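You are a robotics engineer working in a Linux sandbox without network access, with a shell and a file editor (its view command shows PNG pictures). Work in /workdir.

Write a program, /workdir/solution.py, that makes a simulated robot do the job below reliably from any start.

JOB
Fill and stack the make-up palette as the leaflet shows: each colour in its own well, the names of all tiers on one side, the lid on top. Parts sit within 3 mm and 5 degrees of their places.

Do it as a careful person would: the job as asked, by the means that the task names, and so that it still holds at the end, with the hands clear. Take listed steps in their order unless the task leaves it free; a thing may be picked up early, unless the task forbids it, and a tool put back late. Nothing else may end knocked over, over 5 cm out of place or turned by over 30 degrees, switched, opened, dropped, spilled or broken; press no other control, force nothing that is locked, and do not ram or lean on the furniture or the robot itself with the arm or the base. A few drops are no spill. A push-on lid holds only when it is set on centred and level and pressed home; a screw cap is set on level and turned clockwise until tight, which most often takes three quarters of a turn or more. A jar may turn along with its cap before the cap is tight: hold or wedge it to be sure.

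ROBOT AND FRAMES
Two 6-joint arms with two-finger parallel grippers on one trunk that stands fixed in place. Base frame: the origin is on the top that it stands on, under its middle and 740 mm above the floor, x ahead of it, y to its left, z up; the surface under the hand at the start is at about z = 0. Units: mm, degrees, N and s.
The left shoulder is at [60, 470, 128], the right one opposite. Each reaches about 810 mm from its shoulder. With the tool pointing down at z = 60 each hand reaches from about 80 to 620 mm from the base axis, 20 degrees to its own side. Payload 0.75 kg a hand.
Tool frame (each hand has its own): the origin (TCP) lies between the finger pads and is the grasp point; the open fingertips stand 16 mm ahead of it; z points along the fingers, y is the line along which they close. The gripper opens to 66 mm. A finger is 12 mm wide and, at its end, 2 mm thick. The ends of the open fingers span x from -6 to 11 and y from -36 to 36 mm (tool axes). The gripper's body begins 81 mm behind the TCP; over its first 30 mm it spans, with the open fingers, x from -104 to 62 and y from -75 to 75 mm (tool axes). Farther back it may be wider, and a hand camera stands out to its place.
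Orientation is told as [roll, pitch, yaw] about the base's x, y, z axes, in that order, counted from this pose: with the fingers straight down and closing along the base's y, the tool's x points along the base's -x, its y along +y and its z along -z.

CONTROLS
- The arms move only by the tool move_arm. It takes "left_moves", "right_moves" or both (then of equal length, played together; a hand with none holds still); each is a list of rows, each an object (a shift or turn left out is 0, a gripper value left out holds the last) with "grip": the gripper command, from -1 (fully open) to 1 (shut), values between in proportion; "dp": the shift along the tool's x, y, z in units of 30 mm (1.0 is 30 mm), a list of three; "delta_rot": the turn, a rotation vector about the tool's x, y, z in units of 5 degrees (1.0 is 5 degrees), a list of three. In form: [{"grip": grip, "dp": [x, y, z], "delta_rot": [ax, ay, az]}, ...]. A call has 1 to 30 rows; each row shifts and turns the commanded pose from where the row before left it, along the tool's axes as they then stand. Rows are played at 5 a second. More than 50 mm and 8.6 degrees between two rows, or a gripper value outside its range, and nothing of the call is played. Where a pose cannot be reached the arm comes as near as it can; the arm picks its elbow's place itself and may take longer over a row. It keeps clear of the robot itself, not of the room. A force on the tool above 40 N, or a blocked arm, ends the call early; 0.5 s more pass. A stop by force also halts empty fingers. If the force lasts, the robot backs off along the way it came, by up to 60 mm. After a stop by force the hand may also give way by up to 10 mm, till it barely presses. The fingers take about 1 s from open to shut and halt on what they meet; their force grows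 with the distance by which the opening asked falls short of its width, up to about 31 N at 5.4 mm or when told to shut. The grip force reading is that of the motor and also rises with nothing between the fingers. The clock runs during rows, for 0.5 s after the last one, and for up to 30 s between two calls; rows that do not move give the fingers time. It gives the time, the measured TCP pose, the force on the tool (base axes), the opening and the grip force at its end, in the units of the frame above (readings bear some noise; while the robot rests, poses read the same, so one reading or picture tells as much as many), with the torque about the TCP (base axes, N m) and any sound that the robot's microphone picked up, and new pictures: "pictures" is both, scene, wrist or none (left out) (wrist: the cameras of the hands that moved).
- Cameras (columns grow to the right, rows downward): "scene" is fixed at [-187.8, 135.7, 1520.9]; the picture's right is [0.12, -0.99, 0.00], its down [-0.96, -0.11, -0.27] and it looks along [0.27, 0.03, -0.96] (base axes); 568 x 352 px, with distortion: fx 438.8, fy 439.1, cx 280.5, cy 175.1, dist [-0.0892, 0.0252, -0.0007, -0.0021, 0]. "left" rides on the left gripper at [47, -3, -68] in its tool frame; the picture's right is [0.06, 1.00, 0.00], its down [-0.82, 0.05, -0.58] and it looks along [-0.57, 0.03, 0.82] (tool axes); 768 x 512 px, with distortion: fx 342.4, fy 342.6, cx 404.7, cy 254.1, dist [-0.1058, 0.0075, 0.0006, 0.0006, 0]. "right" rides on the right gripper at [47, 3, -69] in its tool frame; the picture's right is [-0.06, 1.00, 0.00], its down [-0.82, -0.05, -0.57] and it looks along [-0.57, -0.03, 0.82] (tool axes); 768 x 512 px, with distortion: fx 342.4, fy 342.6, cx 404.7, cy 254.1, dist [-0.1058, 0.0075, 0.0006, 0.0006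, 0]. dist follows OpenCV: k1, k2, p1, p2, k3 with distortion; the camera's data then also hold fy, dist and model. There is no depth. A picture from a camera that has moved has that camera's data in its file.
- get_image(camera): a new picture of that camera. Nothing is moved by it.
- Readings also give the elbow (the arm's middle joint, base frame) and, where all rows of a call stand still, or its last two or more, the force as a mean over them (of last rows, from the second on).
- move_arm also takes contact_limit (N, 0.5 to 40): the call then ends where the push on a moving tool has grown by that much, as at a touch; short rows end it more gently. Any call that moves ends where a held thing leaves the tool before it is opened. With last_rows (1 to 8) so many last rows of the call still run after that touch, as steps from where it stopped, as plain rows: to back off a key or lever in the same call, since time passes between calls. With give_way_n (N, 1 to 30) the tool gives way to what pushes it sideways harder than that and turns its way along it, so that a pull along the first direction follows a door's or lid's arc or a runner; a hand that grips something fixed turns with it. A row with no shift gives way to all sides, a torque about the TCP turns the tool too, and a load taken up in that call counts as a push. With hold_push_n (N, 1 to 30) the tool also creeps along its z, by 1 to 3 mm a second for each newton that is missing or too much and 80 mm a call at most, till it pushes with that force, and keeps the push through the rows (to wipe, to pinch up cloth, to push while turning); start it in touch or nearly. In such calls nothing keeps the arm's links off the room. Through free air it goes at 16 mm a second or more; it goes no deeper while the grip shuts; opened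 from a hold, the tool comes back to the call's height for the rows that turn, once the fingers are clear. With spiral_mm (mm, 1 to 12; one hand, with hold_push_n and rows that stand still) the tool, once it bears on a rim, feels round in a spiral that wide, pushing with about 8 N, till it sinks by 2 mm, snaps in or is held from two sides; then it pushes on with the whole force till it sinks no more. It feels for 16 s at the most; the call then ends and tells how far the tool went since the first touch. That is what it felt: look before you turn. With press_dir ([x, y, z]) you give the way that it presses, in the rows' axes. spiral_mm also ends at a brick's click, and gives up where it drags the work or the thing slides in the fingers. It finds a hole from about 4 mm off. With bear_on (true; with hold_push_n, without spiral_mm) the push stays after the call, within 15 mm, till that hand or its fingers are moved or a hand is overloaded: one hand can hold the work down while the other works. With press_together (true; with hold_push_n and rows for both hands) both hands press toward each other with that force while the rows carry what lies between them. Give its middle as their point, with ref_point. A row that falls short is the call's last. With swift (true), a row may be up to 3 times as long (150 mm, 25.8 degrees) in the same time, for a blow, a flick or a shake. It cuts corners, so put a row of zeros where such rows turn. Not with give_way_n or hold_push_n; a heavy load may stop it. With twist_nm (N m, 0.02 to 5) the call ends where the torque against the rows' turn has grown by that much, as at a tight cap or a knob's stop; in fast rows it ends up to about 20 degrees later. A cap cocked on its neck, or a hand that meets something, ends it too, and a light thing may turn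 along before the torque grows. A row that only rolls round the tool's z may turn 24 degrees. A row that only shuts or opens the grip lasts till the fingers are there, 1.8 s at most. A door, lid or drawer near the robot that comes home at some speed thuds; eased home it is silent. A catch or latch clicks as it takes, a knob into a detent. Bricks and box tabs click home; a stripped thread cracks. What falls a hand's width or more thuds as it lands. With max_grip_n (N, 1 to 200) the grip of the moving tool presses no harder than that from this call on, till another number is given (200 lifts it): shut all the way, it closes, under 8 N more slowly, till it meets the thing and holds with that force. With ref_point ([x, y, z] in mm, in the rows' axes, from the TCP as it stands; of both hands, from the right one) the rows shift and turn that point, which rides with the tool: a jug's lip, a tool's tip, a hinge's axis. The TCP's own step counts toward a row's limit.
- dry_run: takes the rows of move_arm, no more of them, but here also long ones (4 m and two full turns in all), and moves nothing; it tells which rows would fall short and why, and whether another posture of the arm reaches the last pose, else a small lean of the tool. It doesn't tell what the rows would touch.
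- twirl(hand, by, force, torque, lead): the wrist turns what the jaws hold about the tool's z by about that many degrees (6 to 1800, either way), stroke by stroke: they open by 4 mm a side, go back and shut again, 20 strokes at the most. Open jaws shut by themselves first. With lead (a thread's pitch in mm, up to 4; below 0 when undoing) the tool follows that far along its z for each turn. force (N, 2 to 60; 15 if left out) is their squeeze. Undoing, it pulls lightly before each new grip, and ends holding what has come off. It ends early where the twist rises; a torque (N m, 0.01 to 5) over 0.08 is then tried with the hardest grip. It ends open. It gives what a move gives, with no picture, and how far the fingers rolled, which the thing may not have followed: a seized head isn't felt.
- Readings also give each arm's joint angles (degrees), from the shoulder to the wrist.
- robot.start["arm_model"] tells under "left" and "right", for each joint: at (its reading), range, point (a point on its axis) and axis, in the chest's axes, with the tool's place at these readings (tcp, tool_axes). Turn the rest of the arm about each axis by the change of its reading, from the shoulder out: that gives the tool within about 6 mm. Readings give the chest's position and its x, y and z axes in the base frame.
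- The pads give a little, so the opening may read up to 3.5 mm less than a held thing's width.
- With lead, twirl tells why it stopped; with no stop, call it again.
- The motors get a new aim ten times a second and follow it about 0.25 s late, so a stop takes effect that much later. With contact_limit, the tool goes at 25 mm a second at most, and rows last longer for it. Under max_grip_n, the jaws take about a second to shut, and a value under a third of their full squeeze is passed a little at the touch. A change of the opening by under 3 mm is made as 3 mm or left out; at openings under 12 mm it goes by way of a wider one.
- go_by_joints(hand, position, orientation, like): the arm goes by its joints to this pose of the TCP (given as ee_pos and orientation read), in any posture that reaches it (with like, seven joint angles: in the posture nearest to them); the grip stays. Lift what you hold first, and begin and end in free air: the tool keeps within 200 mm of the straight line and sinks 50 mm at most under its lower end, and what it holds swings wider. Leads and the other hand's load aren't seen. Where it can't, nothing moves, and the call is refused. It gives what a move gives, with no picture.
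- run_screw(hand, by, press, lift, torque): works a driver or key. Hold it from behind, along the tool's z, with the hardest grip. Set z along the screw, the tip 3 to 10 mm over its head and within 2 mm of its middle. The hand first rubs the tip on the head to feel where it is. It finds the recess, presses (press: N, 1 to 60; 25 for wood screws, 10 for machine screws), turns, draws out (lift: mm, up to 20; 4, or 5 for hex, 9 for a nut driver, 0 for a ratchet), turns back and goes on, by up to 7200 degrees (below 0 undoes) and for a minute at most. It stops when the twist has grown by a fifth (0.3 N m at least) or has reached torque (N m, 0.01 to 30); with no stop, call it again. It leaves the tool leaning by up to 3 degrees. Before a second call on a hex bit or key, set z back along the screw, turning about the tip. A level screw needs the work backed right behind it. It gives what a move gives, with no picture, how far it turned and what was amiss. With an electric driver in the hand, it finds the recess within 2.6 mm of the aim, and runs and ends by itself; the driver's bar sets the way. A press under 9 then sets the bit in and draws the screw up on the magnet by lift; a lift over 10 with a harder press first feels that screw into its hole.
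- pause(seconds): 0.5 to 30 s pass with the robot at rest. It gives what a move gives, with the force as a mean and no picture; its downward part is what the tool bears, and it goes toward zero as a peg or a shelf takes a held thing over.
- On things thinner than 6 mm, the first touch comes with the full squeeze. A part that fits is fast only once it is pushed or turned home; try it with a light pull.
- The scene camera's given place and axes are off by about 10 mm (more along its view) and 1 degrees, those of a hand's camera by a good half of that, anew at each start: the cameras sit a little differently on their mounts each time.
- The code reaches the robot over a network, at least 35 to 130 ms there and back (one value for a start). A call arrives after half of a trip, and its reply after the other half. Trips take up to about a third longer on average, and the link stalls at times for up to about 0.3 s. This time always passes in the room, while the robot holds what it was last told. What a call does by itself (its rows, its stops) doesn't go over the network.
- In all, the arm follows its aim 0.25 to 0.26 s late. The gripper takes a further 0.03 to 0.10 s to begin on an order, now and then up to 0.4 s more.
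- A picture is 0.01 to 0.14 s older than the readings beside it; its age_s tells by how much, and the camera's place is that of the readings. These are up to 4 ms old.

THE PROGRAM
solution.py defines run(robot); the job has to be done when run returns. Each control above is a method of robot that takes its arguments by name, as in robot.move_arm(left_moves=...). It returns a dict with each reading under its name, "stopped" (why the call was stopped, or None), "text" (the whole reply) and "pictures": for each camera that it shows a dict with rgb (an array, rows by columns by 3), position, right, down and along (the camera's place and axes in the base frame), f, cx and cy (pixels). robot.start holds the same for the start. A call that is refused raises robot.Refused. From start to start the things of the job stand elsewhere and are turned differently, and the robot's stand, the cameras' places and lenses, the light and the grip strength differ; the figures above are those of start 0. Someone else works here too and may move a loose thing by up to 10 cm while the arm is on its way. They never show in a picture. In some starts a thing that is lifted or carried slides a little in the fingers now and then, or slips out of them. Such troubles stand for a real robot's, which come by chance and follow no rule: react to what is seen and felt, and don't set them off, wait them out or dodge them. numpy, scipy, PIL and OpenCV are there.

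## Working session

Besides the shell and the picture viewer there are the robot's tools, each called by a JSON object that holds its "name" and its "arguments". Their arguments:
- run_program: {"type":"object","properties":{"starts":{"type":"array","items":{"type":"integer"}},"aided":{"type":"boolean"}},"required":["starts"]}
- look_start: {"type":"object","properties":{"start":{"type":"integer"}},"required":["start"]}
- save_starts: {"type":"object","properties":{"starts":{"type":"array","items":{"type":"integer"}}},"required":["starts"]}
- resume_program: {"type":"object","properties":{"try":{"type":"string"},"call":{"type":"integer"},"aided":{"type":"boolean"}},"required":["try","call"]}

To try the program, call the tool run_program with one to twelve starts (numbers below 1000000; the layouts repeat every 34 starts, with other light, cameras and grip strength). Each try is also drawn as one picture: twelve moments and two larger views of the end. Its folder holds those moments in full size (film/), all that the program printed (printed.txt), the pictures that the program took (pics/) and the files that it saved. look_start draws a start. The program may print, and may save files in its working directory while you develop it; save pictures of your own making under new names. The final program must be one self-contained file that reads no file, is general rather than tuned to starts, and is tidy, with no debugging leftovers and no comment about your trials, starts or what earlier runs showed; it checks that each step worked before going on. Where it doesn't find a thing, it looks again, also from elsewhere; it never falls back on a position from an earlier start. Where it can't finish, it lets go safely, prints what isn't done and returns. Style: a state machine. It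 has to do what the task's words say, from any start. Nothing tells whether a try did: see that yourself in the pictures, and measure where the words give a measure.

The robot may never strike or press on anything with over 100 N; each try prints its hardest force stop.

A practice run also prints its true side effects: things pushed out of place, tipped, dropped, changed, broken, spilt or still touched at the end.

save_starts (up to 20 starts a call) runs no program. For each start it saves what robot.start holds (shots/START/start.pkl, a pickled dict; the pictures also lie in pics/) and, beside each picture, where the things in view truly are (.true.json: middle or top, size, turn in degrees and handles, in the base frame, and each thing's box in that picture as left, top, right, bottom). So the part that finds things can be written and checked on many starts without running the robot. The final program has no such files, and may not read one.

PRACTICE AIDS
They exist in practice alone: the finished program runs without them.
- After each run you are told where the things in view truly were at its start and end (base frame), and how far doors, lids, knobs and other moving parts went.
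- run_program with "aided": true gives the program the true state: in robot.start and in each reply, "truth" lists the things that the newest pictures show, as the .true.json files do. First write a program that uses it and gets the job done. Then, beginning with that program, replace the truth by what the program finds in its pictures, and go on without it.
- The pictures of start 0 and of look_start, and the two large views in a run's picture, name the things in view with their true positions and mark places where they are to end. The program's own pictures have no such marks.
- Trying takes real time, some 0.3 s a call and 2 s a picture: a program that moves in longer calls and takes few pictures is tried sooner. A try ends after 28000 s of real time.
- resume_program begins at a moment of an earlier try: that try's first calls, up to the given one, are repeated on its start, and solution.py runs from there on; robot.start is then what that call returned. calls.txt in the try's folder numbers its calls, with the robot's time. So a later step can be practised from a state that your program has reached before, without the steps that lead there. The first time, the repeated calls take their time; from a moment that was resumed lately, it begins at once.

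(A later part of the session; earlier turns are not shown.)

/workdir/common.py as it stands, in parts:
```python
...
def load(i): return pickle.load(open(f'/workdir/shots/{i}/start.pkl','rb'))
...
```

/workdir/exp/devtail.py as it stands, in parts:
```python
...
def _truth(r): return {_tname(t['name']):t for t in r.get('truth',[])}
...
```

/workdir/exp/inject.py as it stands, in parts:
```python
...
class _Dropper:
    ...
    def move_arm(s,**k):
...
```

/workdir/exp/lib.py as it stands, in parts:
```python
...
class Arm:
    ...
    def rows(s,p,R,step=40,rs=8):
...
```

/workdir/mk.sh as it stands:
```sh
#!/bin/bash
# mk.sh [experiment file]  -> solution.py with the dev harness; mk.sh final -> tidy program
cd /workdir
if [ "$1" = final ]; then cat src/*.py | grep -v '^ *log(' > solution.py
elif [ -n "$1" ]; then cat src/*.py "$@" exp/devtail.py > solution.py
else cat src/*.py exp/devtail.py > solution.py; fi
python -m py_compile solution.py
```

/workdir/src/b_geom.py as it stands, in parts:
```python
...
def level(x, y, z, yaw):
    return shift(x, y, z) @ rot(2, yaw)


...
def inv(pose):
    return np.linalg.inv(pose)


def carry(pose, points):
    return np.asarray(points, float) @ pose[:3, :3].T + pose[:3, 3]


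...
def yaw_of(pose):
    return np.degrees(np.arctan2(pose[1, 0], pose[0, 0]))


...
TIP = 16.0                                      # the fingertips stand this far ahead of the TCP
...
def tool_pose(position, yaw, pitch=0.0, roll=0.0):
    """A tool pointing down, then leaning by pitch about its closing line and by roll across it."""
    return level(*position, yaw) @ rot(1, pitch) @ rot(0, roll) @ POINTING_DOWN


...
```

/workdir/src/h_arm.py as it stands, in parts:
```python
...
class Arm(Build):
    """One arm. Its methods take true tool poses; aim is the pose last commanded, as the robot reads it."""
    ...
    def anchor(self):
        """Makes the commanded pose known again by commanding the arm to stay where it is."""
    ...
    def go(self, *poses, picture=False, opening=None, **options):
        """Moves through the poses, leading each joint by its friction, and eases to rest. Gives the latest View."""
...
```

{"name": "run_program", "arguments": {"starts": [327,328,329,330,331,332,333,334,335,336,337,338]}}

```text
start 327: the program ran to its end; ended at 865 s after 422 calls; force stops 0; side effects: none; picture: runs/048_start327/film.png
truly, at the start (base frame, mm): palette base middle [255.0, 77.0, 11.0], turned -87.0 degrees; pink blush pan middle [451.0, 388.0, 5.0], turned 141.0 degrees; beige blush pan middle [433.0, 244.0, 5.0], turned 179.0 degrees; orange blush pan middle [88.0, 283.0, 5.0], turned 89.0 degrees; pink palette tier middle [225.0, 402.0, 11.0], turned -87.0 degrees; cream eyeshadow pan middle [378.0, -34.0, 6.0], turned 55.0 degrees; yellow eyeshadow pan middle [336.0, 94.0, 6.0], turned -137.0 degrees; orange eyeshadow pan middle [374.0, 483.0, 6.0], turned -90.0 degrees; red eyeshadow pan middle [397.0, 161.0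, 6.0], turned -174.0 degrees; brown eyeshadow pan middle [180.0, 20.0, 6.0], turned 84.0 degrees; teal palette tier middle [305.0, 360.0, 11.0], turned -90.0 degrees; silver eyeshadow pan middle [446.0, -50.0, 6.0], turned -27.0 degrees; green eyeshadow pan middle [397.0, 302.0, 6.0], turned 98.0 degrees; blue eyeshadow pan middle [344.0, 171.0, 6.0], turned 49.0 degrees; purple eyeshadow pan middle [157.0, 179.0, 6.0], turned 97.0 degrees; black eyeshadow pan middle [128.0, 115.0, 6.0], turned -109.0 degrees
truly, at the end (base frame, mm): palette base middle [256.0, 77.0, 11.0], turned -87.0 degrees; pink palette tier middle [255.0, 78.0, 27.0], turned -87.0 degrees; teal palette tier middle [255.0, 78.0, 43.0], turned -87.0 degrees; white palette tier middle [255.0, 79.0, 59.0], turned -87.0 degrees; eyeshadow applicator middle [257.0, 32.0, 69.0], turned -88.0 degrees; eyeshadow applicator middle [253.0, 126.0, 69.0], turned -88.0 degrees; palette lid middle [255.0, 79.0, 72.0], turned 93.0 degrees; face tissues box middle [650.0, -480.0, 60.0], turned -81.0 degrees; pen pot middle [650.0, 680.0, 50.0], turned -99.0 degrees
silver pan: it does not go down
The palette is filled and closed.

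start 328: the program ran to its end; ended at 1043 s after 444 calls; force stops 0; side effects: none; picture: runs/048_start328/film.png
truly, at the start (base frame, mm): palette base middle [257.0, 172.0, 11.0], turned 13.0 degrees; pink blush pan middle [347.0, 35.0, 5.0], turned -27.0 degrees; beige blush pan middle [402.0, 157.0, 5.0], turned -174.0 degrees; orange blush pan middle [433.0, 220.0, 5.0], turned 11.0 degrees; pink palette tier middle [228.0, 409.0, 11.0], turned -97.0 degrees; cream eyeshadow pan middle [471.0, 72.0, 6.0], turned -84.0 degrees; yellow eyeshadow pan middle [504.0, -80.0, 6.0], turned -121.0 degrees; orange eyeshadow pan middle [441.0, 294.0, 6.0], turned -174.0 degrees; red eyeshadow pan middle [267.0, 25.0, 6.0], turned -163.0 degrees; brown eyeshadow pan middle [447.0, 421.0, 6.0], turned -50.0 degrees; teal palette tier middle [355.0, 345.0, 11.0], turned -91.0 degrees; silver eyeshadow pan middle [252.0, -208.0, 6.0], turned 121.0 degrees; green eyeshadow pan middle [554.0, 369.0, 6.0], turned -54.0 degrees; blue eyeshadow pan middle [513.0, 241.0, 6.0], turned 164.0 degrees; purple eyeshadow pan middle [151.0, 271.0, 6.0], turned 171.0 degrees; black eyeshadow pan middle [81.0, -96.0, 6.0], turned -28.0 degrees
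truly, at the end (base frame, mm): palette base middle [257.0, 172.0, 11.0], turned 13.0 degrees; pink palette tier middle [257.0, 171.0, 27.0], turned 13.0 degrees; teal palette tier middle [257.0, 170.0, 43.0], turned 13.0 degrees; white palette tier middle [257.0, 170.0, 59.0], turned 13.0 degrees; palette lid middle [256.0, 169.0, 72.0], turned 13.0 degrees; face tissues box middle [700.0, -480.0, 60.0], turned -81.0 degrees
black pan: the fingers are not at the right height
first applicator: the fingers are not at the right height
lid: lower ended early (stopped in row 7 (right hand): the held thing left the tool; the commanded pose is now the measured one)
lid: the lid is not where it was
The palette is filled and closed.

start 329: the program ran to its end; ended at 1052 s after 516 calls; force stops 0; side effects: none; picture: runs/048_start329/film.png
truly, at the start (base frame, mm): palette base middle [332.0, 48.0, 11.0], turned 102.0 degrees; pink blush pan middle [224.0, -27.0, 5.0], turned -105.0 degrees; beige blush pan middle [515.0, 317.0, 5.0], turned 14.0 degrees; orange blush pan middle [432.0, 443.0, 5.0], turned -12.0 degrees; pink palette tier middle [138.0, 286.0, 11.0], turned 173.0 degrees; cream eyeshadow pan middle [222.0, 39.0, 6.0], turned -85.0 degrees; yellow eyeshadow pan middle [527.0, 83.0, 6.0], turned -105.0 degrees; orange eyeshadow pan middle [497.0, 393.0, 6.0], turned 97.0 degrees; red eyeshadow pan middle [207.0, 125.0, 6.0], turned 57.0 degrees; brown eyeshadow pan middle [116.0, 69.0, 6.0], turned 167.0 degrees; teal palette tier middle [355.0, 353.0, 11.0], turned -86.0 degrees; silver eyeshadow pan middle [63.0, -94.0, 6.0], turned -33.0 degrees; green eyeshadow pan middle [256.0, 423.0, 6.0], turned 123.0 degrees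; blue eyeshadow pan middle [430.0, 325.0, 6.0], turned -101.0 degrees; purple eyeshadow pan middle [435.0, 281.0, 6.0], turned -90.0 degrees; black eyeshadow pan middle [464.0, 232.0, 6.0], turned -132.0 degrees
truly, at the end (base frame, mm): palette base middle [332.0, 48.0, 11.0], turned 102.0 degrees; pink palette tier middle [332.0, 48.0, 27.0], turned 102.0 degrees; teal palette tier middle [331.0, 47.0, 43.0], turned 102.0 degrees; white palette tier middle [331.0, 48.0, 59.0], turned 103.0 degrees; eyeshadow applicator middle [321.0, 93.0, 69.0], turned 102.0 degrees; eyeshadow applicator middle [341.0, 2.0, 69.0], turned -77.0 degrees; palette lid middle [331.0, 48.0, 72.0], turned 103.0 degrees; face tissues box middle [700.0, -530.0, 60.0], turned -81.0 degrees
pink blush: it does not go down
pink blush: it does not sit well in the fingers
beige blush: it does not go down
orange blush: it does not go down
yellow pan: the fingers are not at the right height
The palette is filled and closed.

start 330: the program ran to its end; ended at 1049 s after 393 calls; force stops 0; side effects: none; picture: runs/048_start330/film.png
truly, at the start (base frame, mm): palette base middle [203.0, 74.0, 11.0], turned 179.0 degrees; pink blush pan middle [497.0, -79.0, 5.0], turned -75.0 degrees; beige blush pan middle [577.0, 273.0, 5.0], turned -81.0 degrees; orange blush pan middle [490.0, 55.0, 5.0], turned -51.0 degrees; pink palette tier middle [104.0, 223.0, 11.0], turned 52.0 degrees; cream eyeshadow pan middle [291.0, -149.0, 6.0], turned 97.0 degrees; yellow eyeshadow pan middle [435.0, -239.0, 6.0], turned 58.0 degrees; orange eyeshadow pan middle [501.0, 146.0, 6.0], turned -4.0 degrees; red eyeshadow pan middle [426.0, -91.0, 6.0], turned 81.0 degrees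; brown eyeshadow pan middle [314.0, -65.0, 6.0], turned -1.0 degrees; teal palette tier middle [401.0, 238.0, 11.0], turned -75.0 degrees; silver eyeshadow pan middle [612.0, -285.0, 6.0], turned 117.0 degrees; green eyeshadow pan middle [527.0, 220.0, 6.0], turned -5.0 degrees; blue eyeshadow pan middle [392.0, 37.0, 6.0], turned 71.0 degrees; purple eyeshadow pan middle [525.0, 342.0, 6.0], turned 2.0 degrees; black eyeshadow pan middle [196.0, -134.0, 6.0], turned -112.0 degrees
truly, at the end (base frame, mm): palette base middle [203.0, 74.0, 11.0], turned 179.0 degrees; pink palette tier middle [204.0, 74.0, 27.0], turned 179.0 degrees; teal palette tier middle [204.0, 74.0, 43.0], turned 180.0 degrees; green eyeshadow pan middle [240.0, 74.0, 54.0], turned -59.0 degrees; blue eyeshadow pan middle [204.0, 74.0, 54.0], turned 79.0 degrees; purple eyeshadow pan middle [168.0, 75.0, 54.0], turned -22.0 degrees; black eyeshadow pan middle [131.0, 75.0, 54.0], turned -175.0 degrees; white palette tier middle [204.0, 75.0, 59.0], turned 180.0 degrees; palette lid middle [204.0, 75.0, 72.0], turned 180.0 degrees; pen pot middle [700.0, 530.0, 50.0], turned -99.0 degrees
brown pan: it does not go down
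silver pan: the fingers are not at the right height
green pan: it does not go down
purple pan: it does not go down
The palette is filled and closed.

start 331: the program ran to its end; ended at 905 s after 347 calls; force stops 0; side effects: none; picture: runs/048_start331/film.png
truly, at the start (base frame, mm): palette base middle [226.0, -33.0, 11.0], turned 28.0 degrees; pink blush pan middle [466.0, -284.0, 5.0], turned -55.0 degrees; beige blush pan middle [518.0, 23.0, 5.0], turned 95.0 degrees; orange blush pan middle [532.0, 142.0, 5.0], turned 87.0 degrees; pink palette tier middle [81.0, 182.0, 11.0], turned -43.0 degrees; cream eyeshadow pan middle [448.0, 285.0, 6.0], turned -152.0 degrees; yellow eyeshadow pan middle [429.0, -139.0, 6.0], turned -103.0 degrees; orange eyeshadow pan middle [400.0, 19.0, 6.0], turned 48.0 degrees; red eyeshadow pan middle [490.0, -224.0, 6.0], turned 87.0 degrees; brown eyeshadow pan middle [470.0, 192.0, 6.0], turned 107.0 degrees; teal palette tier middle [315.0, 196.0, 11.0], turned -108.0 degrees; silver eyeshadow pan middle [516.0, -378.0, 6.0], turned -19.0 degrees; green eyeshadow pan middle [412.0, 92.0, 6.0], turned -65.0 degrees; blue eyeshadow pan middle [169.0, -145.0, 6.0], turned 53.0 degrees; purple eyeshadow pan middle [410.0, 210.0, 6.0], turned 58.0 degrees; black eyeshadow pan middle [235.0, -181.0, 6.0], turned 155.0 degrees
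truly, at the end (base frame, mm): palette base middle [226.0, -33.0, 11.0], turned 28.0 degrees; pink palette tier middle [226.0, -32.0, 27.0], turned 28.0 degrees; teal palette tier middle [226.0, -32.0, 43.0], turned 28.0 degrees; green eyeshadow pan middle [194.0, -49.0, 54.0], turned -135.0 degrees; blue eyeshadow pan middle [226.0, -32.0, 54.0], turned 6.0 degrees; purple eyeshadow pan middle [258.0, -14.0, 54.0], turned -91.0 degrees; white palette tier middle [226.0, -31.0, 59.0], turned 28.0 degrees; eyeshadow applicator middle [185.0, -53.0, 69.0], turned 28.0 degrees; palette lid middle [226.0, -32.0, 72.0], turned 28.0 degrees; pen pot middle [700.0, 530.0, 50.0], turned -99.0 degrees
green pan: the green pan is not where it was
The palette is filled and closed.

start 332: the program ran to its end; ended at 1070 s after 415 calls; force stops 0; side effects: none; picture: runs/048_start332/film.png
truly, at the start (base frame, mm): palette base middle [329.0, 58.0, 11.0], turned -88.0 degrees; pink blush pan middle [435.0, -109.0, 5.0], turned -16.0 degrees; beige blush pan middle [430.0, 232.0, 5.0], turned -168.0 degrees; orange blush pan middle [424.0, 325.0, 5.0], turned 118.0 degrees; pink palette tier middle [95.0, 221.0, 11.0], turned 1.0 degrees; cream eyeshadow pan middle [208.0, 17.0, 6.0], turned 27.0 degrees; yellow eyeshadow pan middle [512.0, -70.0, 6.0], turned -138.0 degrees; orange eyeshadow pan middle [443.0, 440.0, 6.0], turned -172.0 degrees; red eyeshadow pan middle [518.0, 53.0, 6.0], turned 113.0 degrees; brown eyeshadow pan middle [134.0, -45.0, 6.0], turned -31.0 degrees; teal palette tier middle [305.0, 306.0, 11.0], turned -108.0 degrees; silver eyeshadow pan middle [495.0, -131.0, 6.0], turned -4.0 degrees; green eyeshadow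 pan middle [241.0, 68.0, 6.0], turned 30.0 degrees; blue eyeshadow pan middle [454.0, 79.0, 6.0], turned -134.0 degrees; purple eyeshadow pan middle [206.0, 134.0, 6.0], turned 119.0 degrees; black eyeshadow pan middle [405.0, -288.0, 6.0], turned -51.0 degrees
truly, at the end (base frame, mm): palette base middle [329.0, 58.0, 11.0], turned -88.0 degrees; pink palette tier middle [329.0, 58.0, 27.0], turned -88.0 degrees; teal palette tier middle [330.0, 59.0, 43.0], turned -88.0 degrees; white palette tier middle [330.0, 59.0, 59.0], turned -88.0 degrees; eyeshadow applicator middle [329.0, 106.0, 69.0], turned -88.0 degrees; eyeshadow applicator middle [333.0, 12.0, 69.0], turned -88.0 degrees; palette lid middle [330.0, 59.0, 72.0], turned 92.0 degrees; face tissues box middle [700.0, -530.0, 60.0], turned -81.0 degrees
pink blush: the pink blush is not where it was
pink blush: the fingers are not at the right height
brown pan: it does not go down
brown pan: it does not go down
The palette is filled and closed.

start 333: the program ran to its end; ended at 934 s after 400 calls; force stops 0; side effects: none; picture: runs/048_start333/film.png
truly, at the start (base frame, mm): palette base middle [308.0, -49.0, 11.0], turned -94.0 degrees; pink blush pan middle [412.0, -45.0, 5.0], turned -109.0 degrees; beige blush pan middle [423.0, -234.0, 5.0], turned 82.0 degrees; orange blush pan middle [383.0, -122.0, 5.0], turned 80.0 degrees; pink palette tier middle [203.0, 262.0, 11.0], turned -64.0 degrees; cream eyeshadow pan middle [233.0, 23.0, 6.0], turned 22.0 degrees; yellow eyeshadow pan middle [184.0, -129.0, 6.0], turned -78.0 degrees; orange eyeshadow pan middle [468.0, 62.0, 6.0], turned -24.0 degrees; red eyeshadow pan middle [505.0, -125.0, 6.0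], turned -152.0 degrees; brown eyeshadow pan middle [239.0, -60.0, 6.0], turned 139.0 degrees; teal palette tier middle [379.0, 193.0, 11.0], turned -103.0 degrees; silver eyeshadow pan middle [383.0, -472.0, 6.0], turned -42.0 degrees; green eyeshadow pan middle [330.0, 393.0, 6.0], turned 177.0 degrees; blue eyeshadow pan middle [520.0, -296.0, 6.0], turned -3.0 degrees; purple eyeshadow pan middle [560.0, 184.0, 6.0], turned -54.0 degrees; black eyeshadow pan middle [457.0, -353.0, 6.0], turned -96.0 degrees
truly, at the end (base frame, mm): palette base middle [308.0, -49.0, 11.0], turned -94.0 degrees; pink palette tier middle [308.0, -48.0, 27.0], turned -94.0 degrees; teal palette tier middle [308.0, -48.0, 43.0], turned -94.0 degrees; silver eyeshadow pan middle [313.0, 25.0, 54.0], turned 134.0 degrees; green eyeshadow pan middle [310.0, -12.0, 54.0], turned -171.0 degrees; blue eyeshadow pan middle [308.0, -48.0, 54.0], turned 172.0 degrees; purple eyeshadow pan middle [306.0, -84.0, 54.0], turned -66.0 degrees; white palette tier middle [308.0, -47.0, 59.0], turned -94.0 degrees; palette lid middle [308.0, -47.0, 72.0], turned -94.0 degrees; face tissues box middle [700.0, -630.0, 60.0], turned -81.0 degrees; pen pot middle [700.0, 530.0, 50.0], turned -99.0 degrees
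orange blush: it does not go down
orange pan: it does not go down
The palette is filled and closed.

start 334: the program ran to its end; ended at 957 s after 382 calls; force stops 0; side effects: none; picture: runs/048_start334/film.png
truly, at the start (base frame, mm): palette base middle [265.0, -64.0, 11.0], turned 1.0 degrees; pink blush pan middle [539.0, -209.0, 5.0], turned 128.0 degrees; beige blush pan middle [470.0, -40.0, 5.0], turned -43.0 degrees; orange blush pan middle [452.0, 107.0, 5.0], turned 165.0 degrees; pink palette tier middle [224.0, 150.0, 11.0], turned 132.0 degrees; cream eyeshadow pan middle [460.0, 264.0, 6.0], turned -84.0 degrees; yellow eyeshadow pan middle [491.0, -133.0, 6.0], turned -102.0 degrees; orange eyeshadow pan middle [488.0, 321.0, 6.0], turned 148.0 degrees; red eyeshadow pan middle [530.0, 261.0, 6.0], turned 2.0 degrees; brown eyeshadow pan middle [315.0, 23.0, 6.0], turned -31.0 degrees; teal palette tier middle [373.0, 298.0, 11.0], turned 85.0 degrees; silver eyeshadow pan middle [499.0, -373.0, 6.0], turned -67.0 degrees; green eyeshadow pan middle [165.0, 314.0, 6.0], turned 1.0 degrees; blue eyeshadow pan middle [383.0, 147.0, 6.0], turned -146.0 degrees; purple eyeshadow pan middle [618.0, 332.0, 6.0], turned 170.0 degrees; black eyeshadow pan middle [287.0, -136.0, 6.0], turned -170.0 degrees
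truly, at the end (base frame, mm): palette base middle [265.0, -65.0, 11.0], turned 1.0 degrees; pink palette tier middle [265.0, -65.0, 27.0], turned 1.0 degrees; teal palette tier middle [265.0, -65.0, 43.0], turned 1.0 degrees; white palette tier middle [266.0, -65.0, 59.0], turned 1.0 degrees; eyeshadow applicator middle [219.0, -67.0, 69.0], turned 1.0 degrees; palette lid middle [266.0, -65.0, 72.0], turned -179.0 degrees; face tissues box middle [700.0, -530.0, 60.0], turned -81.0 degrees
red pan: it does not go down
white tier: the white tier is not where it was
The palette is filled and closed.

start 335: the program ran to its end; ended at 1049 s after 520 calls; force stops 0; side effects: none; picture: runs/048_start335/film.png
truly, at the start (base frame, mm): palette base middle [324.0, -65.0, 11.0], turned 8.0 degrees; pink blush pan middle [510.0, -185.0, 5.0], turned -119.0 degrees; beige blush pan middle [483.0, 58.0, 5.0], turned 108.0 degrees; orange blush pan middle [515.0, 224.0, 5.0], turned -40.0 degrees; pink palette tier middle [206.0, 241.0, 11.0], turned -152.0 degrees; cream eyeshadow pan middle [179.0, -55.0, 6.0], turned -13.0 degrees; yellow eyeshadow pan middle [440.0, -161.0, 6.0], turned 72.0 degrees; orange eyeshadow pan middle [364.0, 34.0, 6.0], turned 73.0 degrees; red eyeshadow pan middle [415.0, 25.0, 6.0], turned -103.0 degrees; brown eyeshadow pan middle [293.0, -163.0, 6.0], turned 42.0 degrees; teal palette tier middle [386.0, 209.0, 11.0], turned 104.0 degrees; silver eyeshadow pan middle [477.0, -256.0, 6.0], turned 4.0 degrees; green eyeshadow pan middle [177.0, 108.0, 6.0], turned 33.0 degrees; blue eyeshadow pan middle [233.0, -202.0, 6.0], turned -94.0 degrees; purple eyeshadow pan middle [495.0, 150.0, 6.0], turned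 -133.0 degrees; black eyeshadow pan middle [473.0, -330.0, 6.0], turned -39.0 degrees
truly, at the end (base frame, mm): palette base middle [324.0, -65.0, 11.0], turned 8.0 degrees; pink palette tier middle [325.0, -66.0, 27.0], turned 8.0 degrees; teal palette tier middle [325.0, -66.0, 43.0], turned 8.0 degrees; silver eyeshadow pan middle [253.0, -77.0, 54.0], turned -54.0 degrees; green eyeshadow pan middle [289.0, -71.0, 54.0], turned -25.0 degrees; blue eyeshadow pan middle [325.0, -66.0, 54.0], turned 140.0 degrees; purple eyeshadow pan middle [361.0, -60.0, 54.0], turned -78.0 degrees; white palette tier middle [325.0, -66.0, 59.0], turned 8.0 degrees; eyeshadow applicator middle [279.0, -73.0, 69.0], turned -171.0 degrees; palette lid middle [326.0, -66.0, 72.0], turned -172.0 degrees; face tissues box middle [700.0, -630.0, 60.0], turned -81.0 degrees
beige blush: the fingers are not at the right height
orange blush: it does not go down
pink tier: the pink tier is not where it was
second applicator: it does not go down
second applicator: it does not go down
The palette is filled and closed.

start 336: the program ran to its end; ended at 1279 s after 602 calls; force stops 0; side effects: none; picture: runs/048_start336/film.png
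truly, at the start (base frame, mm): palette base middle [172.0, 224.0, 11.0], turned 157.0 degrees; pink blush pan middle [415.0, 18.0, 5.0], turned 109.0 degrees; beige blush pan middle [306.0, -58.0, 5.0], turned 105.0 degrees; orange blush pan middle [492.0, 296.0, 5.0], turned -80.0 degrees; pink palette tier middle [456.0, 471.0, 11.0], turned 72.0 degrees; cream eyeshadow pan middle [481.0, -114.0, 6.0], turned -126.0 degrees; yellow eyeshadow pan middle [525.0, -315.0, 6.0], turned -20.0 degrees; orange eyeshadow pan middle [400.0, 155.0, 6.0], turned 24.0 degrees; red eyeshadow pan middle [510.0, -195.0, 6.0], turned 140.0 degrees; brown eyeshadow pan middle [419.0, 97.0, 6.0], turned 82.0 degrees; teal palette tier middle [342.0, 348.0, 11.0], turned -85.0 degrees; silver eyeshadow pan middle [518.0, -250.0, 6.0], turned 16.0 degrees; green eyeshadow pan middle [181.0, 48.0, 6.0], turned -17.0 degrees; blue eyeshadow pan middle [460.0, 192.0, 6.0], turned 161.0 degrees; purple eyeshadow pan middle [314.0, 108.0, 6.0], turned -119.0 degrees; black eyeshadow pan middle [137.0, -6.0, 6.0], turned -170.0 degrees
truly, at the end (base frame, mm): palette base middle [172.0, 225.0, 11.0], turned 156.0 degrees; pink palette tier middle [173.0, 226.0, 27.0], turned 156.0 degrees; teal palette tier middle [173.0, 225.0, 43.0], turned 157.0 degrees; white palette tier middle [173.0, 225.0, 59.0], turned 157.0 degrees; palette lid middle [173.0, 226.0, 72.0], turned -23.0 degrees; face tissues box middle [700.0, -530.0, 60.0], turned -81.0 degrees
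yellow pan: the yellow pan is not where it was
red pan: it does not go down
black pan: it does not go down
second applicator: the fingers are not at the right height
The palette is filled and closed.

start 337: the program ran to its end; ended at 1014 s after 421 calls; force stops 0; side effects: none; picture: runs/048_start337/film.png
truly, at the start (base frame, mm): palette base middle [325.0, 100.0, 11.0], turned -90.0 degrees; pink blush pan middle [302.0, -46.0, 5.0], turned 93.0 degrees; beige blush pan middle [483.0, 70.0, 5.0], turned 98.0 degrees; orange blush pan middle [509.0, 358.0, 5.0], turned -53.0 degrees; pink palette tier middle [234.0, 323.0, 11.0], turned -86.0 degrees; cream eyeshadow pan middle [433.0, 373.0, 6.0], turned -109.0 degrees; yellow eyeshadow pan middle [292.0, -120.0, 6.0], turned -46.0 degrees; orange eyeshadow pan middle [466.0, 164.0, 6.0], turned -66.0 degrees; red eyeshadow pan middle [410.0, 39.0, 6.0], turned -106.0 degrees; brown eyeshadow pan middle [606.0, 381.0, 6.0], turned 93.0 degrees; teal palette tier middle [367.0, 373.0, 11.0], turned 89.0 degrees; silver eyeshadow pan middle [389.0, -162.0, 6.0], turned 98.0 degrees; green eyeshadow pan middle [211.0, 103.0, 6.0], turned 168.0 degrees; blue eyeshadow pan middle [243.0, 181.0, 6.0], turned -127.0 degrees; purple eyeshadow pan middle [400.0, 236.0, 6.0], turned -152.0 degrees; black eyeshadow pan middle [428.0, 89.0, 6.0], turned -20.0 degrees
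truly, at the end (base frame, mm): palette base middle [325.0, 100.0, 11.0], turned -90.0 degrees; pink palette tier middle [326.0, 99.0, 27.0], turned -90.0 degrees; teal palette tier middle [326.0, 99.0, 43.0], turned -90.0 degrees; white palette tier middle [326.0, 98.0, 59.0], turned -90.0 degrees; eyeshadow applicator middle [326.0, 51.0, 69.0], turned 91.0 degrees; eyeshadow applicator middle [326.0, 145.0, 69.0], turned -90.0 degrees; palette lid middle [326.0, 98.0, 72.0], turned 90.0 degrees; face tissues box middle [700.0, -480.0, 60.0], turned -81.0 degrees
pink blush: it does not go down
pink blush: it does not go down
brown pan: it does not go down
blue pan: it does not go down
The palette is filled and closed.

start 338: the program ran to its end; ended at 988 s after 408 calls; force stops 0; side effects: none; picture: runs/048_start338/film.png
truly, at the start (base frame, mm): palette base middle [325.0, 50.0, 11.0], turned -90.0 degrees; pink blush pan middle [429.0, 277.0, 5.0], turned 79.0 degrees; beige blush pan middle [179.0, 54.0, 5.0], turned 75.0 degrees; orange blush pan middle [434.0, 178.0, 5.0], turned 73.0 degrees; pink palette tier middle [238.0, 305.0, 11.0], turned -75.0 degrees; cream eyeshadow pan middle [220.0, 162.0, 6.0], turned 170.0 degrees; yellow eyeshadow pan middle [415.0, -52.0, 6.0], turned -13.0 degrees; orange eyeshadow pan middle [458.0, 413.0, 6.0], turned -72.0 degrees; red eyeshadow pan middle [362.0, -88.0, 6.0], turned 26.0 degrees; brown eyeshadow pan middle [255.0, 109.0, 6.0], turned 154.0 degrees; teal palette tier middle [340.0, 328.0, 11.0], turned -86.0 degrees; silver eyeshadow pan middle [601.0, -258.0, 6.0], turned -21.0 degrees; green eyeshadow pan middle [421.0, 79.0, 6.0], turned -50.0 degrees;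 blue eyeshadow pan middle [401.0, -156.0, 6.0], turned 149.0 degrees; purple eyeshadow pan middle [607.0, 314.0, 6.0], turned -173.0 degrees; black eyeshadow pan middle [452.0, -315.0, 6.0], turned -66.0 degrees
truly, at the end (base frame, mm): palette base middle [325.0, 50.0, 11.0], turned -90.0 degrees; pink palette tier middle [326.0, 50.0, 27.0], turned -90.0 degrees; teal palette tier middle [326.0, 50.0, 43.0], turned -90.0 degrees; silver eyeshadow pan middle [326.0, 123.0, 54.0], turned 87.0 degrees; green eyeshadow pan middle [326.0, 87.0, 54.0], turned 169.0 degrees; blue eyeshadow pan middle [326.0, 50.0, 54.0], turned -37.0 degrees; purple eyeshadow pan middle [326.0, 14.0, 54.0], turned 146.0 degrees; white palette tier middle [327.0, 50.0, 59.0], turned -90.0 degrees; eyeshadow applicator middle [326.0, 3.0, 69.0], turned -90.0 degrees; eyeshadow applicator middle [327.0, 97.0, 69.0], turned -90.0 degrees; palette lid middle [327.0, 50.0, 72.0], turned 90.0 degrees; face tissues box middle [700.0, -530.0, 60.0], turned -81.0 degrees
silver pan: the silver pan is not where it was
The palette is filled and closed.
```

View /workdir/v/a.png

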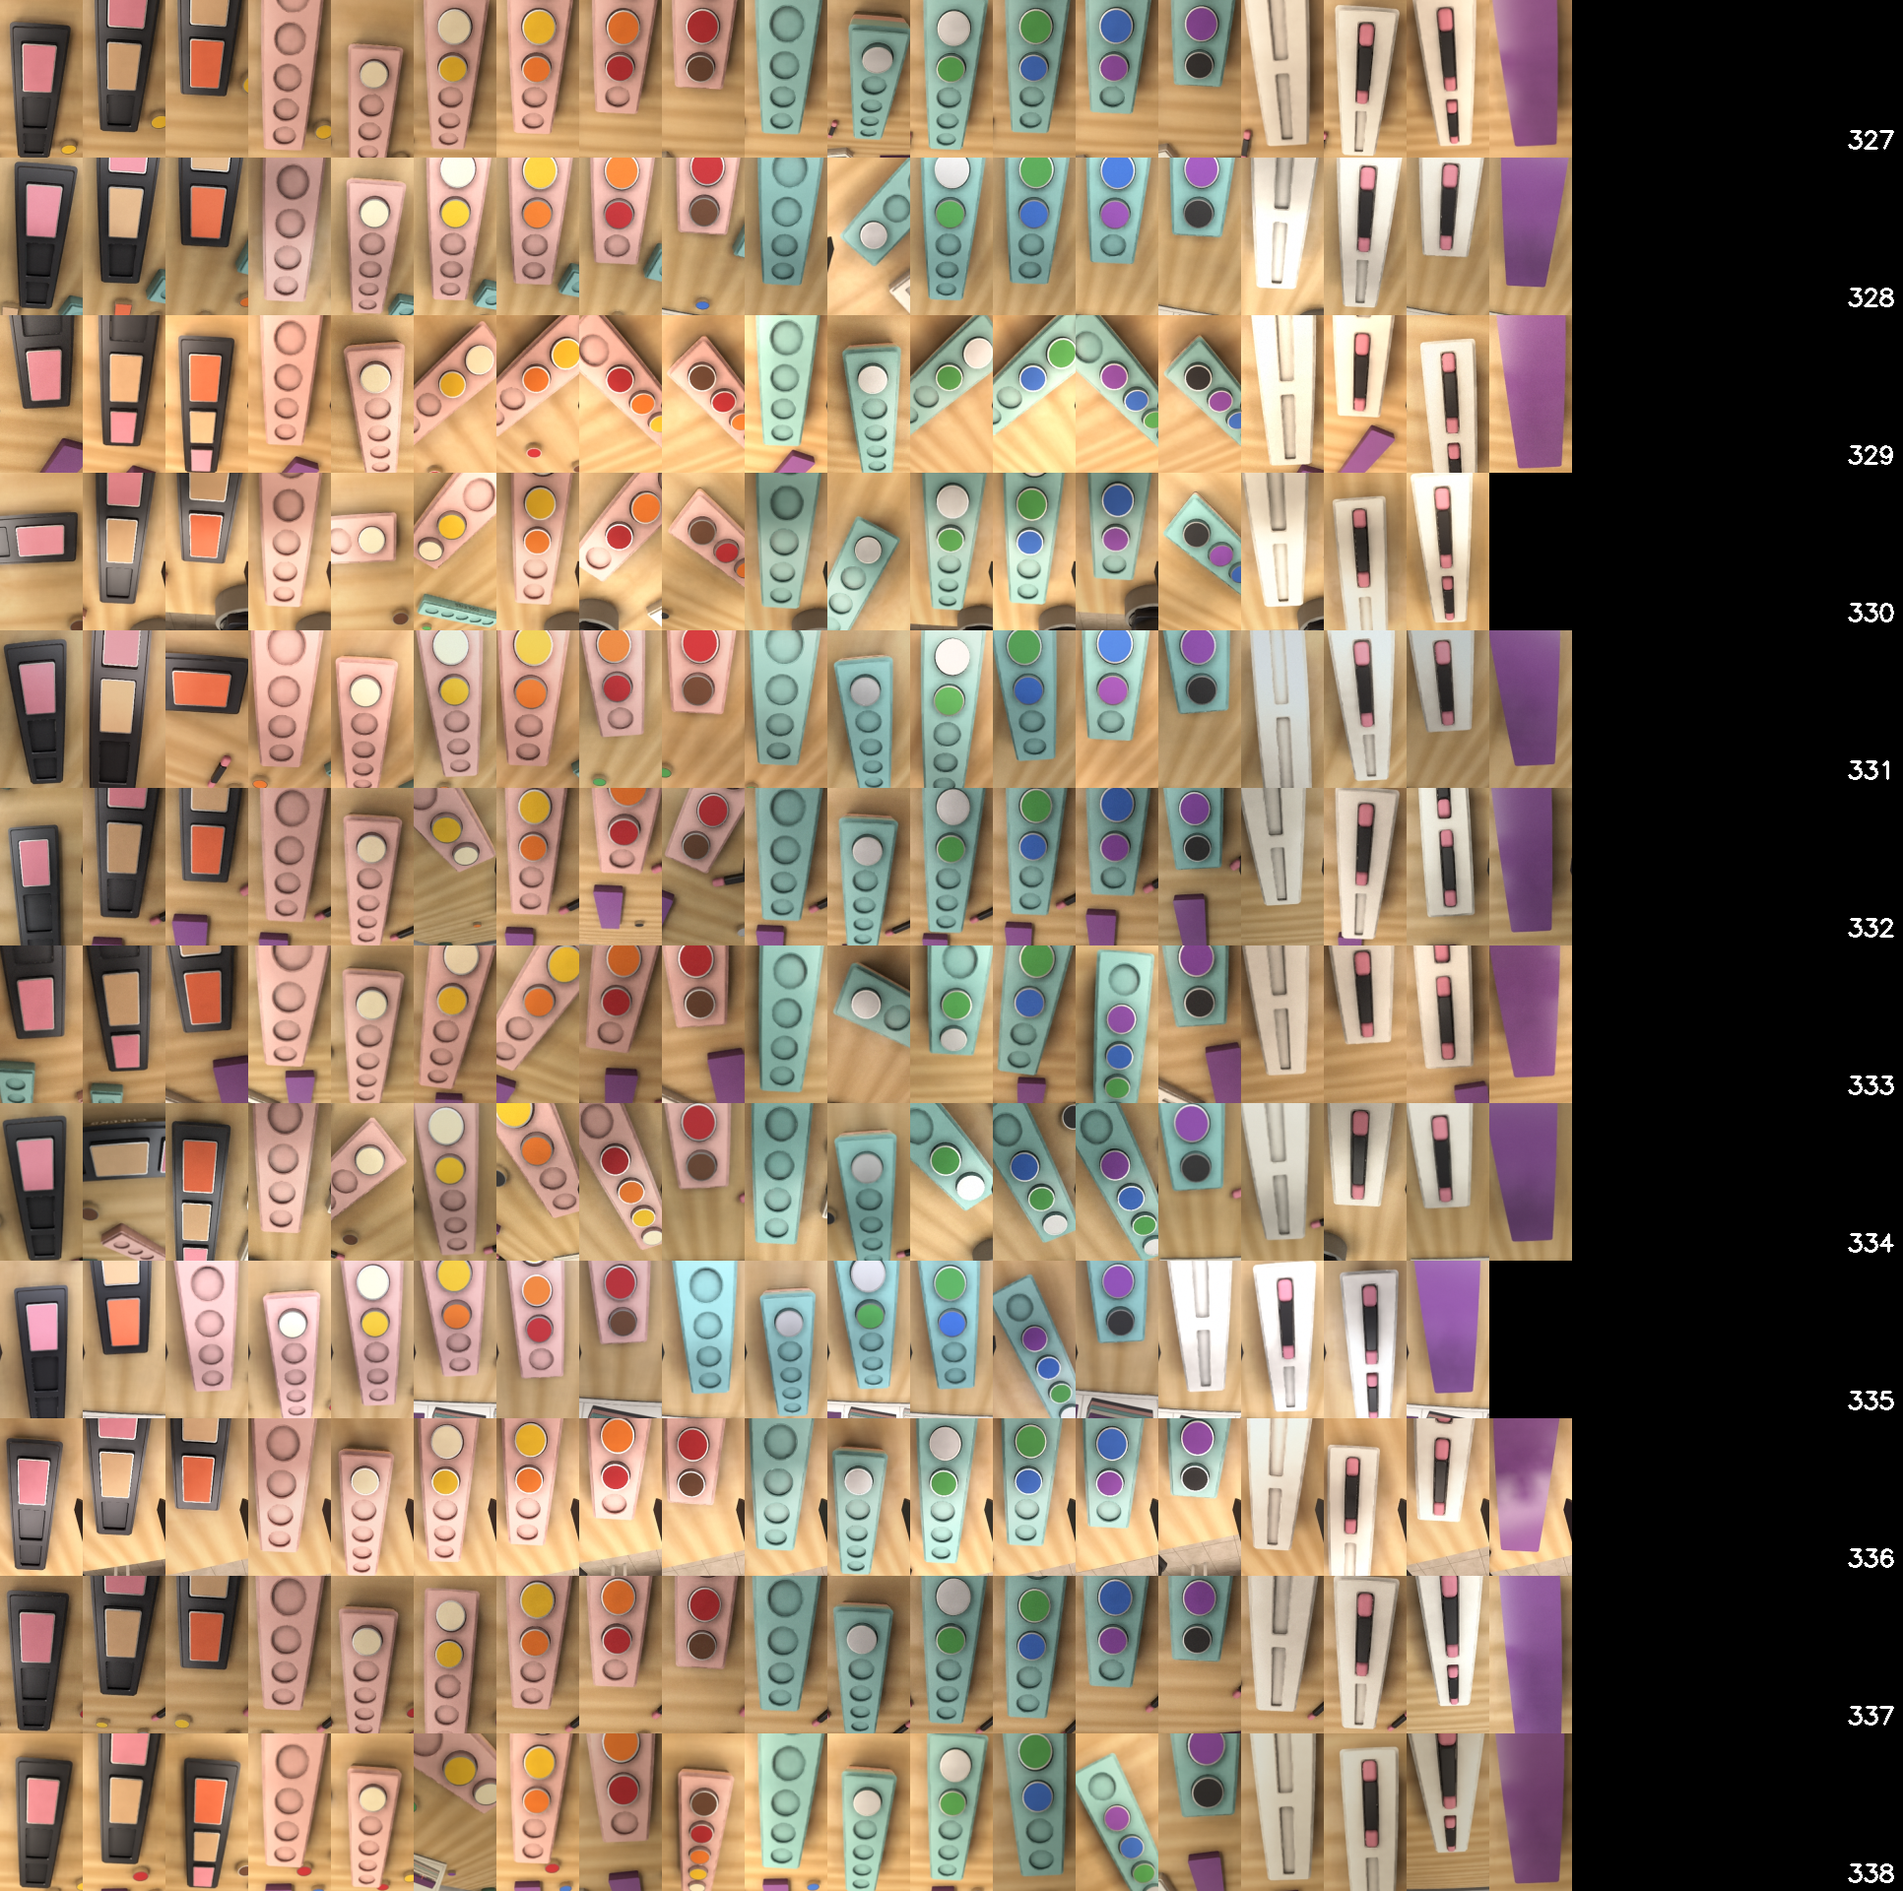

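```bash
cd /workdir && tail -2 runs/048_start331/calls.txt; cat > exp/play.py <<'E'

def run(robot):
    arm=Arm(robot_with_pics(robot),'right'); arm.anchor()
    def T():
        r=robot.get_image(camera='scene'); return _truth(r)
    t=T(); print(list(t))
    b=level(*t['base']['centre'][:2],0,t['base']['yaw'])
    for sign in (1,-1):
        t=T(); b=level(*t['base']['centre'][:2],0,t['base']['yaw'])
        def at(s,z): return tool_pose(carry(b,[sign*s,0,z+TIP]),yaw_of(b)+90)
        arm.go(at(125,150),opening=0); arm.go(at(125,72)); rows=[]
        for s in np.arange(112,70,-1.37):
            arm.go(at(s,72)); t=T()
            if 'base' in t:
                rows.append([s]+[carry(inv(b),[*t[n]['centre'][:2],0])[k] if n in t else np.nan for k in (0,1) for n in ('base','pink tier','teal tier','white tier','lid')]+[t['base']['yaw'],t.get('lid',{}).get('tilt',np.nan)])
        R=np.array(rows); np.save(f'play{sign}.npy',R); print(R[::3]); arm.go(at(125,72)); arm.go(at(125,150))
def robot_with_pics(robot):
    r=robot.move_arm(right_moves=[{}],pictures='wrist')
    robot.start=r; return robot
E
./mk.sh exp/play.py
```

```text
346 900.6 s move_arm
347 905.0 s move_arm
```

{"name": "resume_program", "arguments": {"try": "048_start331", "call": 347, "aided": true}}

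```text
start 331: the program ran to its end; ended at 1063 s after 137 calls; force stops 0; side effects: none; picture: runs/049_start331/film.png
truly, at the start (base frame, mm): palette base middle [226.0, -33.0, 11.0], turned 28.0 degrees; pink blush pan middle [466.0, -284.0, 5.0], turned -55.0 degrees; beige blush pan middle [518.0, 23.0, 5.0], turned 95.0 degrees; orange blush pan middle [532.0, 142.0, 5.0], turned 87.0 degrees; pink palette tier middle [81.0, 182.0, 11.0], turned -43.0 degrees; cream eyeshadow pan middle [448.0, 285.0, 6.0], turned -152.0 degrees; yellow eyeshadow pan middle [429.0, -139.0, 6.0], turned -103.0 degrees; orange eyeshadow pan middle [400.0, 19.0, 6.0], turned 48.0 degrees; red eyeshadow pan middle [490.0, -224.0, 6.0], turned 87.0 degrees; brown eyeshadow pan middle [470.0, 192.0, 6.0], turned 107.0 degrees; teal palette tier middle [315.0, 196.0, 11.0], turned -108.0 degrees; silver eyeshadow pan middle [516.0, -378.0, 6.0], turned -19.0 degrees; green eyeshadow pan middle [412.0, 92.0, 6.0], turned -65.0 degrees; blue eyeshadow pan middle [169.0, -145.0, 6.0], turned 53.0 degrees; purple eyeshadow pan middle [410.0, 210.0, 6.0], turned 58.0 degrees; black eyeshadow pan middle [235.0, -181.0, 6.0], turned 155.0 degrees
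truly, at the end (base frame, mm): palette base middle [226.0, -33.0, 11.0], turned 29.0 degrees; pink blush pan middle [173.0, -62.0, 21.0], turned -151.0 degrees; beige blush pan middle [225.0, -33.0, 21.0], turned 29.0 degrees; orange blush pan middle [278.0, -5.0, 21.0], turned -151.0 degrees; pink palette tier middle [226.0, -32.0, 27.0], turned 29.0 degrees; cream eyeshadow pan middle [162.0, -68.0, 38.0], turned -177.0 degrees; yellow eyeshadow pan middle [194.0, -50.0, 38.0], turned -70.0 degrees; orange eyeshadow pan middle [226.0, -33.0, 38.0], turned -86.0 degrees; brown eyeshadow pan middle [290.0, 2.0, 38.0], turned 17.0 degrees; teal palette tier middle [226.0, -32.0, 43.0], turned 29.0 degrees; silver eyeshadow pan middle [162.0, -67.0, 54.0], turned -114.0 degrees; green eyeshadow pan middle [194.0, -49.0, 54.0], turned -134.0 degrees; purple eyeshadow pan middle [258.0, -14.0, 54.0], turned -91.0 degrees; white palette tier middle [227.0, -31.0, 59.0], turned 29.0 degrees; eyeshadow applicator middle [185.0, -54.0, 69.0], turned 29.0 degrees; palette lid middle [227.0, -30.0, 72.0], turned 29.0 degrees
calls 137 real 337
     0.  ]
 [ 75.01  24.59  25.06  26.41  26.88  26.88  -0.62   0.27   0.68   1.56   1.56  29.     0.  ]
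 [ 70.9   29.53  30.    30.    31.35  31.82   0.16   1.04   1.04   1.45   2.33  29.     0.  ]]
```

```bash
cd /workdir && cp v/final_048.py solution.py; cat runs/049_start331/out.txt | cut -c1-150
```

```text
['base', 'pink blush', 'beige blush', 'orange blush', 'pink tier', 'cream pan', 'yellow pan', 'orange pan', 'brown pan', 'teal tier', 'silver pan', 'g
[[112.     0.     0.47   0.47   0.94   0.47   0.     0.88   0.88   1.77   0.88  28.     0.  ]
 [107.89   0.     0.47   0.47   0.94   0.47   0.     0.88   0.88   1.77   0.88  28.     0.  ]
 [103.78   0.     0.47   0.47   0.94   0.47   0.     0.88   0.88   1.77   0.88  28.     0.  ]
 [ 99.67   0.     0.    -0.88  -1.77  -1.77   0.     0.     0.47   0.94   0.94  28.     0.  ]
 [ 95.56  -4.94  -4.94  -5.82  -5.82  -7.18  -0.77  -0.77  -0.3   -0.3   -0.71  28.     0.  ]
 [ 91.45 -10.29  -9.82 -10.71 -12.06 -12.06  -0.19   0.69   1.16   0.75   0.75  28.     0.  ]
 [ 87.34 -12.53 -13.41 -14.3  -14.3  -15.18  -0.13   0.34   0.81   0.81   1.27  28.     0.  ]
 [ 83.23 -17.   -17.88 -18.77 -18.77 -20.12  -0.02   0.45   0.92   0.92   0.5   28.     0.  ]
 [ 79.12 -22.82 -23.71 -23.24 -24.12 -24.59  -0.32   0.15   1.03   1.5    0.62  28.     0.  ]
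 [ 75.01 -27.29 -28.18 -28.18 -29.06 -29.06  -0.21   0.26   0.26   0.73   0.73  28.     0.  ]
 [ 70.9  -29.53 -30.41 -31.3  -31.3  -32.18  -0.16   0.31   0.78   0.78   1.25  28.     0.  ]]
[[112.     0.    -0.88  -1.77  -1.77  -2.65   0.     0.47   0.94   0.94   1.41  28.     0.  ]
 [107.89   0.    -0.88  -1.77  -1.77  -2.65   0.     0.47   0.94   0.94   1.41  28.     0.  ]
 [103.78   0.    -0.88  -1.77  -1.77  -1.3    0.     0.47   0.94   0.94   1.82  28.     0.  ]
 [ 99.67   0.     0.     0.47   0.94   1.82   0.     0.     0.88   1.77   1.3   28.     0.  ]
 [ 95.56   0.88   1.35   1.82   3.17   3.17  -0.47   0.41   1.3    1.71   1.71  28.     0.  ]
 [ 91.45   8.06   8.94   9.41   9.41   9.88   0.25  -0.22   0.66   0.66   1.54  28.     0.  ]
 [ 87.34  11.18  11.65  11.65  13.    13.    -0.28   0.6    0.6    1.02   1.02  28.     0.  ]
 [ 83.23  15.65  16.12  16.12  17.47  17.94  -0.39   0.49   0.49   0.9    1.79  28.     0.  ]
 [ 79.12  20.12  20.59  21.06  21.06  22.41  -0.5    0.38   1.26   1.26   1.68  29.     0.  ]
 [ 75.01  24.59  25.06  26.41  26.88  26.88  -0.62   0.27   0.68   1.56   1.56  29.     0.  ]
 [ 70.9   29.53  30.    30.    31.35  31.82   0.16   1.04   1.04   1.45   2.33  29.     0.  ]]
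```

```bash
cd /workdir; cmp solution.py v/final_048.py && echo "solution = final_048"; python3 - <<'E'
import numpy as np
np.set_printoptions(precision=2,suppress=True)
for s in (1,-1):
    R=np.load(f'runs/049_start331/play{s}.npy'); R=R[R[:,0]<96]
    d=R[:,2:6]-R[:,1:2]; e=R[:,7:11]-R[:,6:7]
    print(s,len(R),'along',np.nanmean(d,0),'+-',np.nanstd(d,0)/np.sqrt(len(R)),'across',np.nanmean(e,0))
E
```

```text
solution = final_048
1 19 along [-0.46 -1.02 -1.56 -2.1 ] +- [0.12 0.11 0.08 0.1 ] across [0.36 0.78 0.89 0.88]
-1 19 along [0.46 0.97 1.55 2.05] +- [0.07 0.1  0.11 0.06] across [0.53 1.04 1.56 1.83]
```

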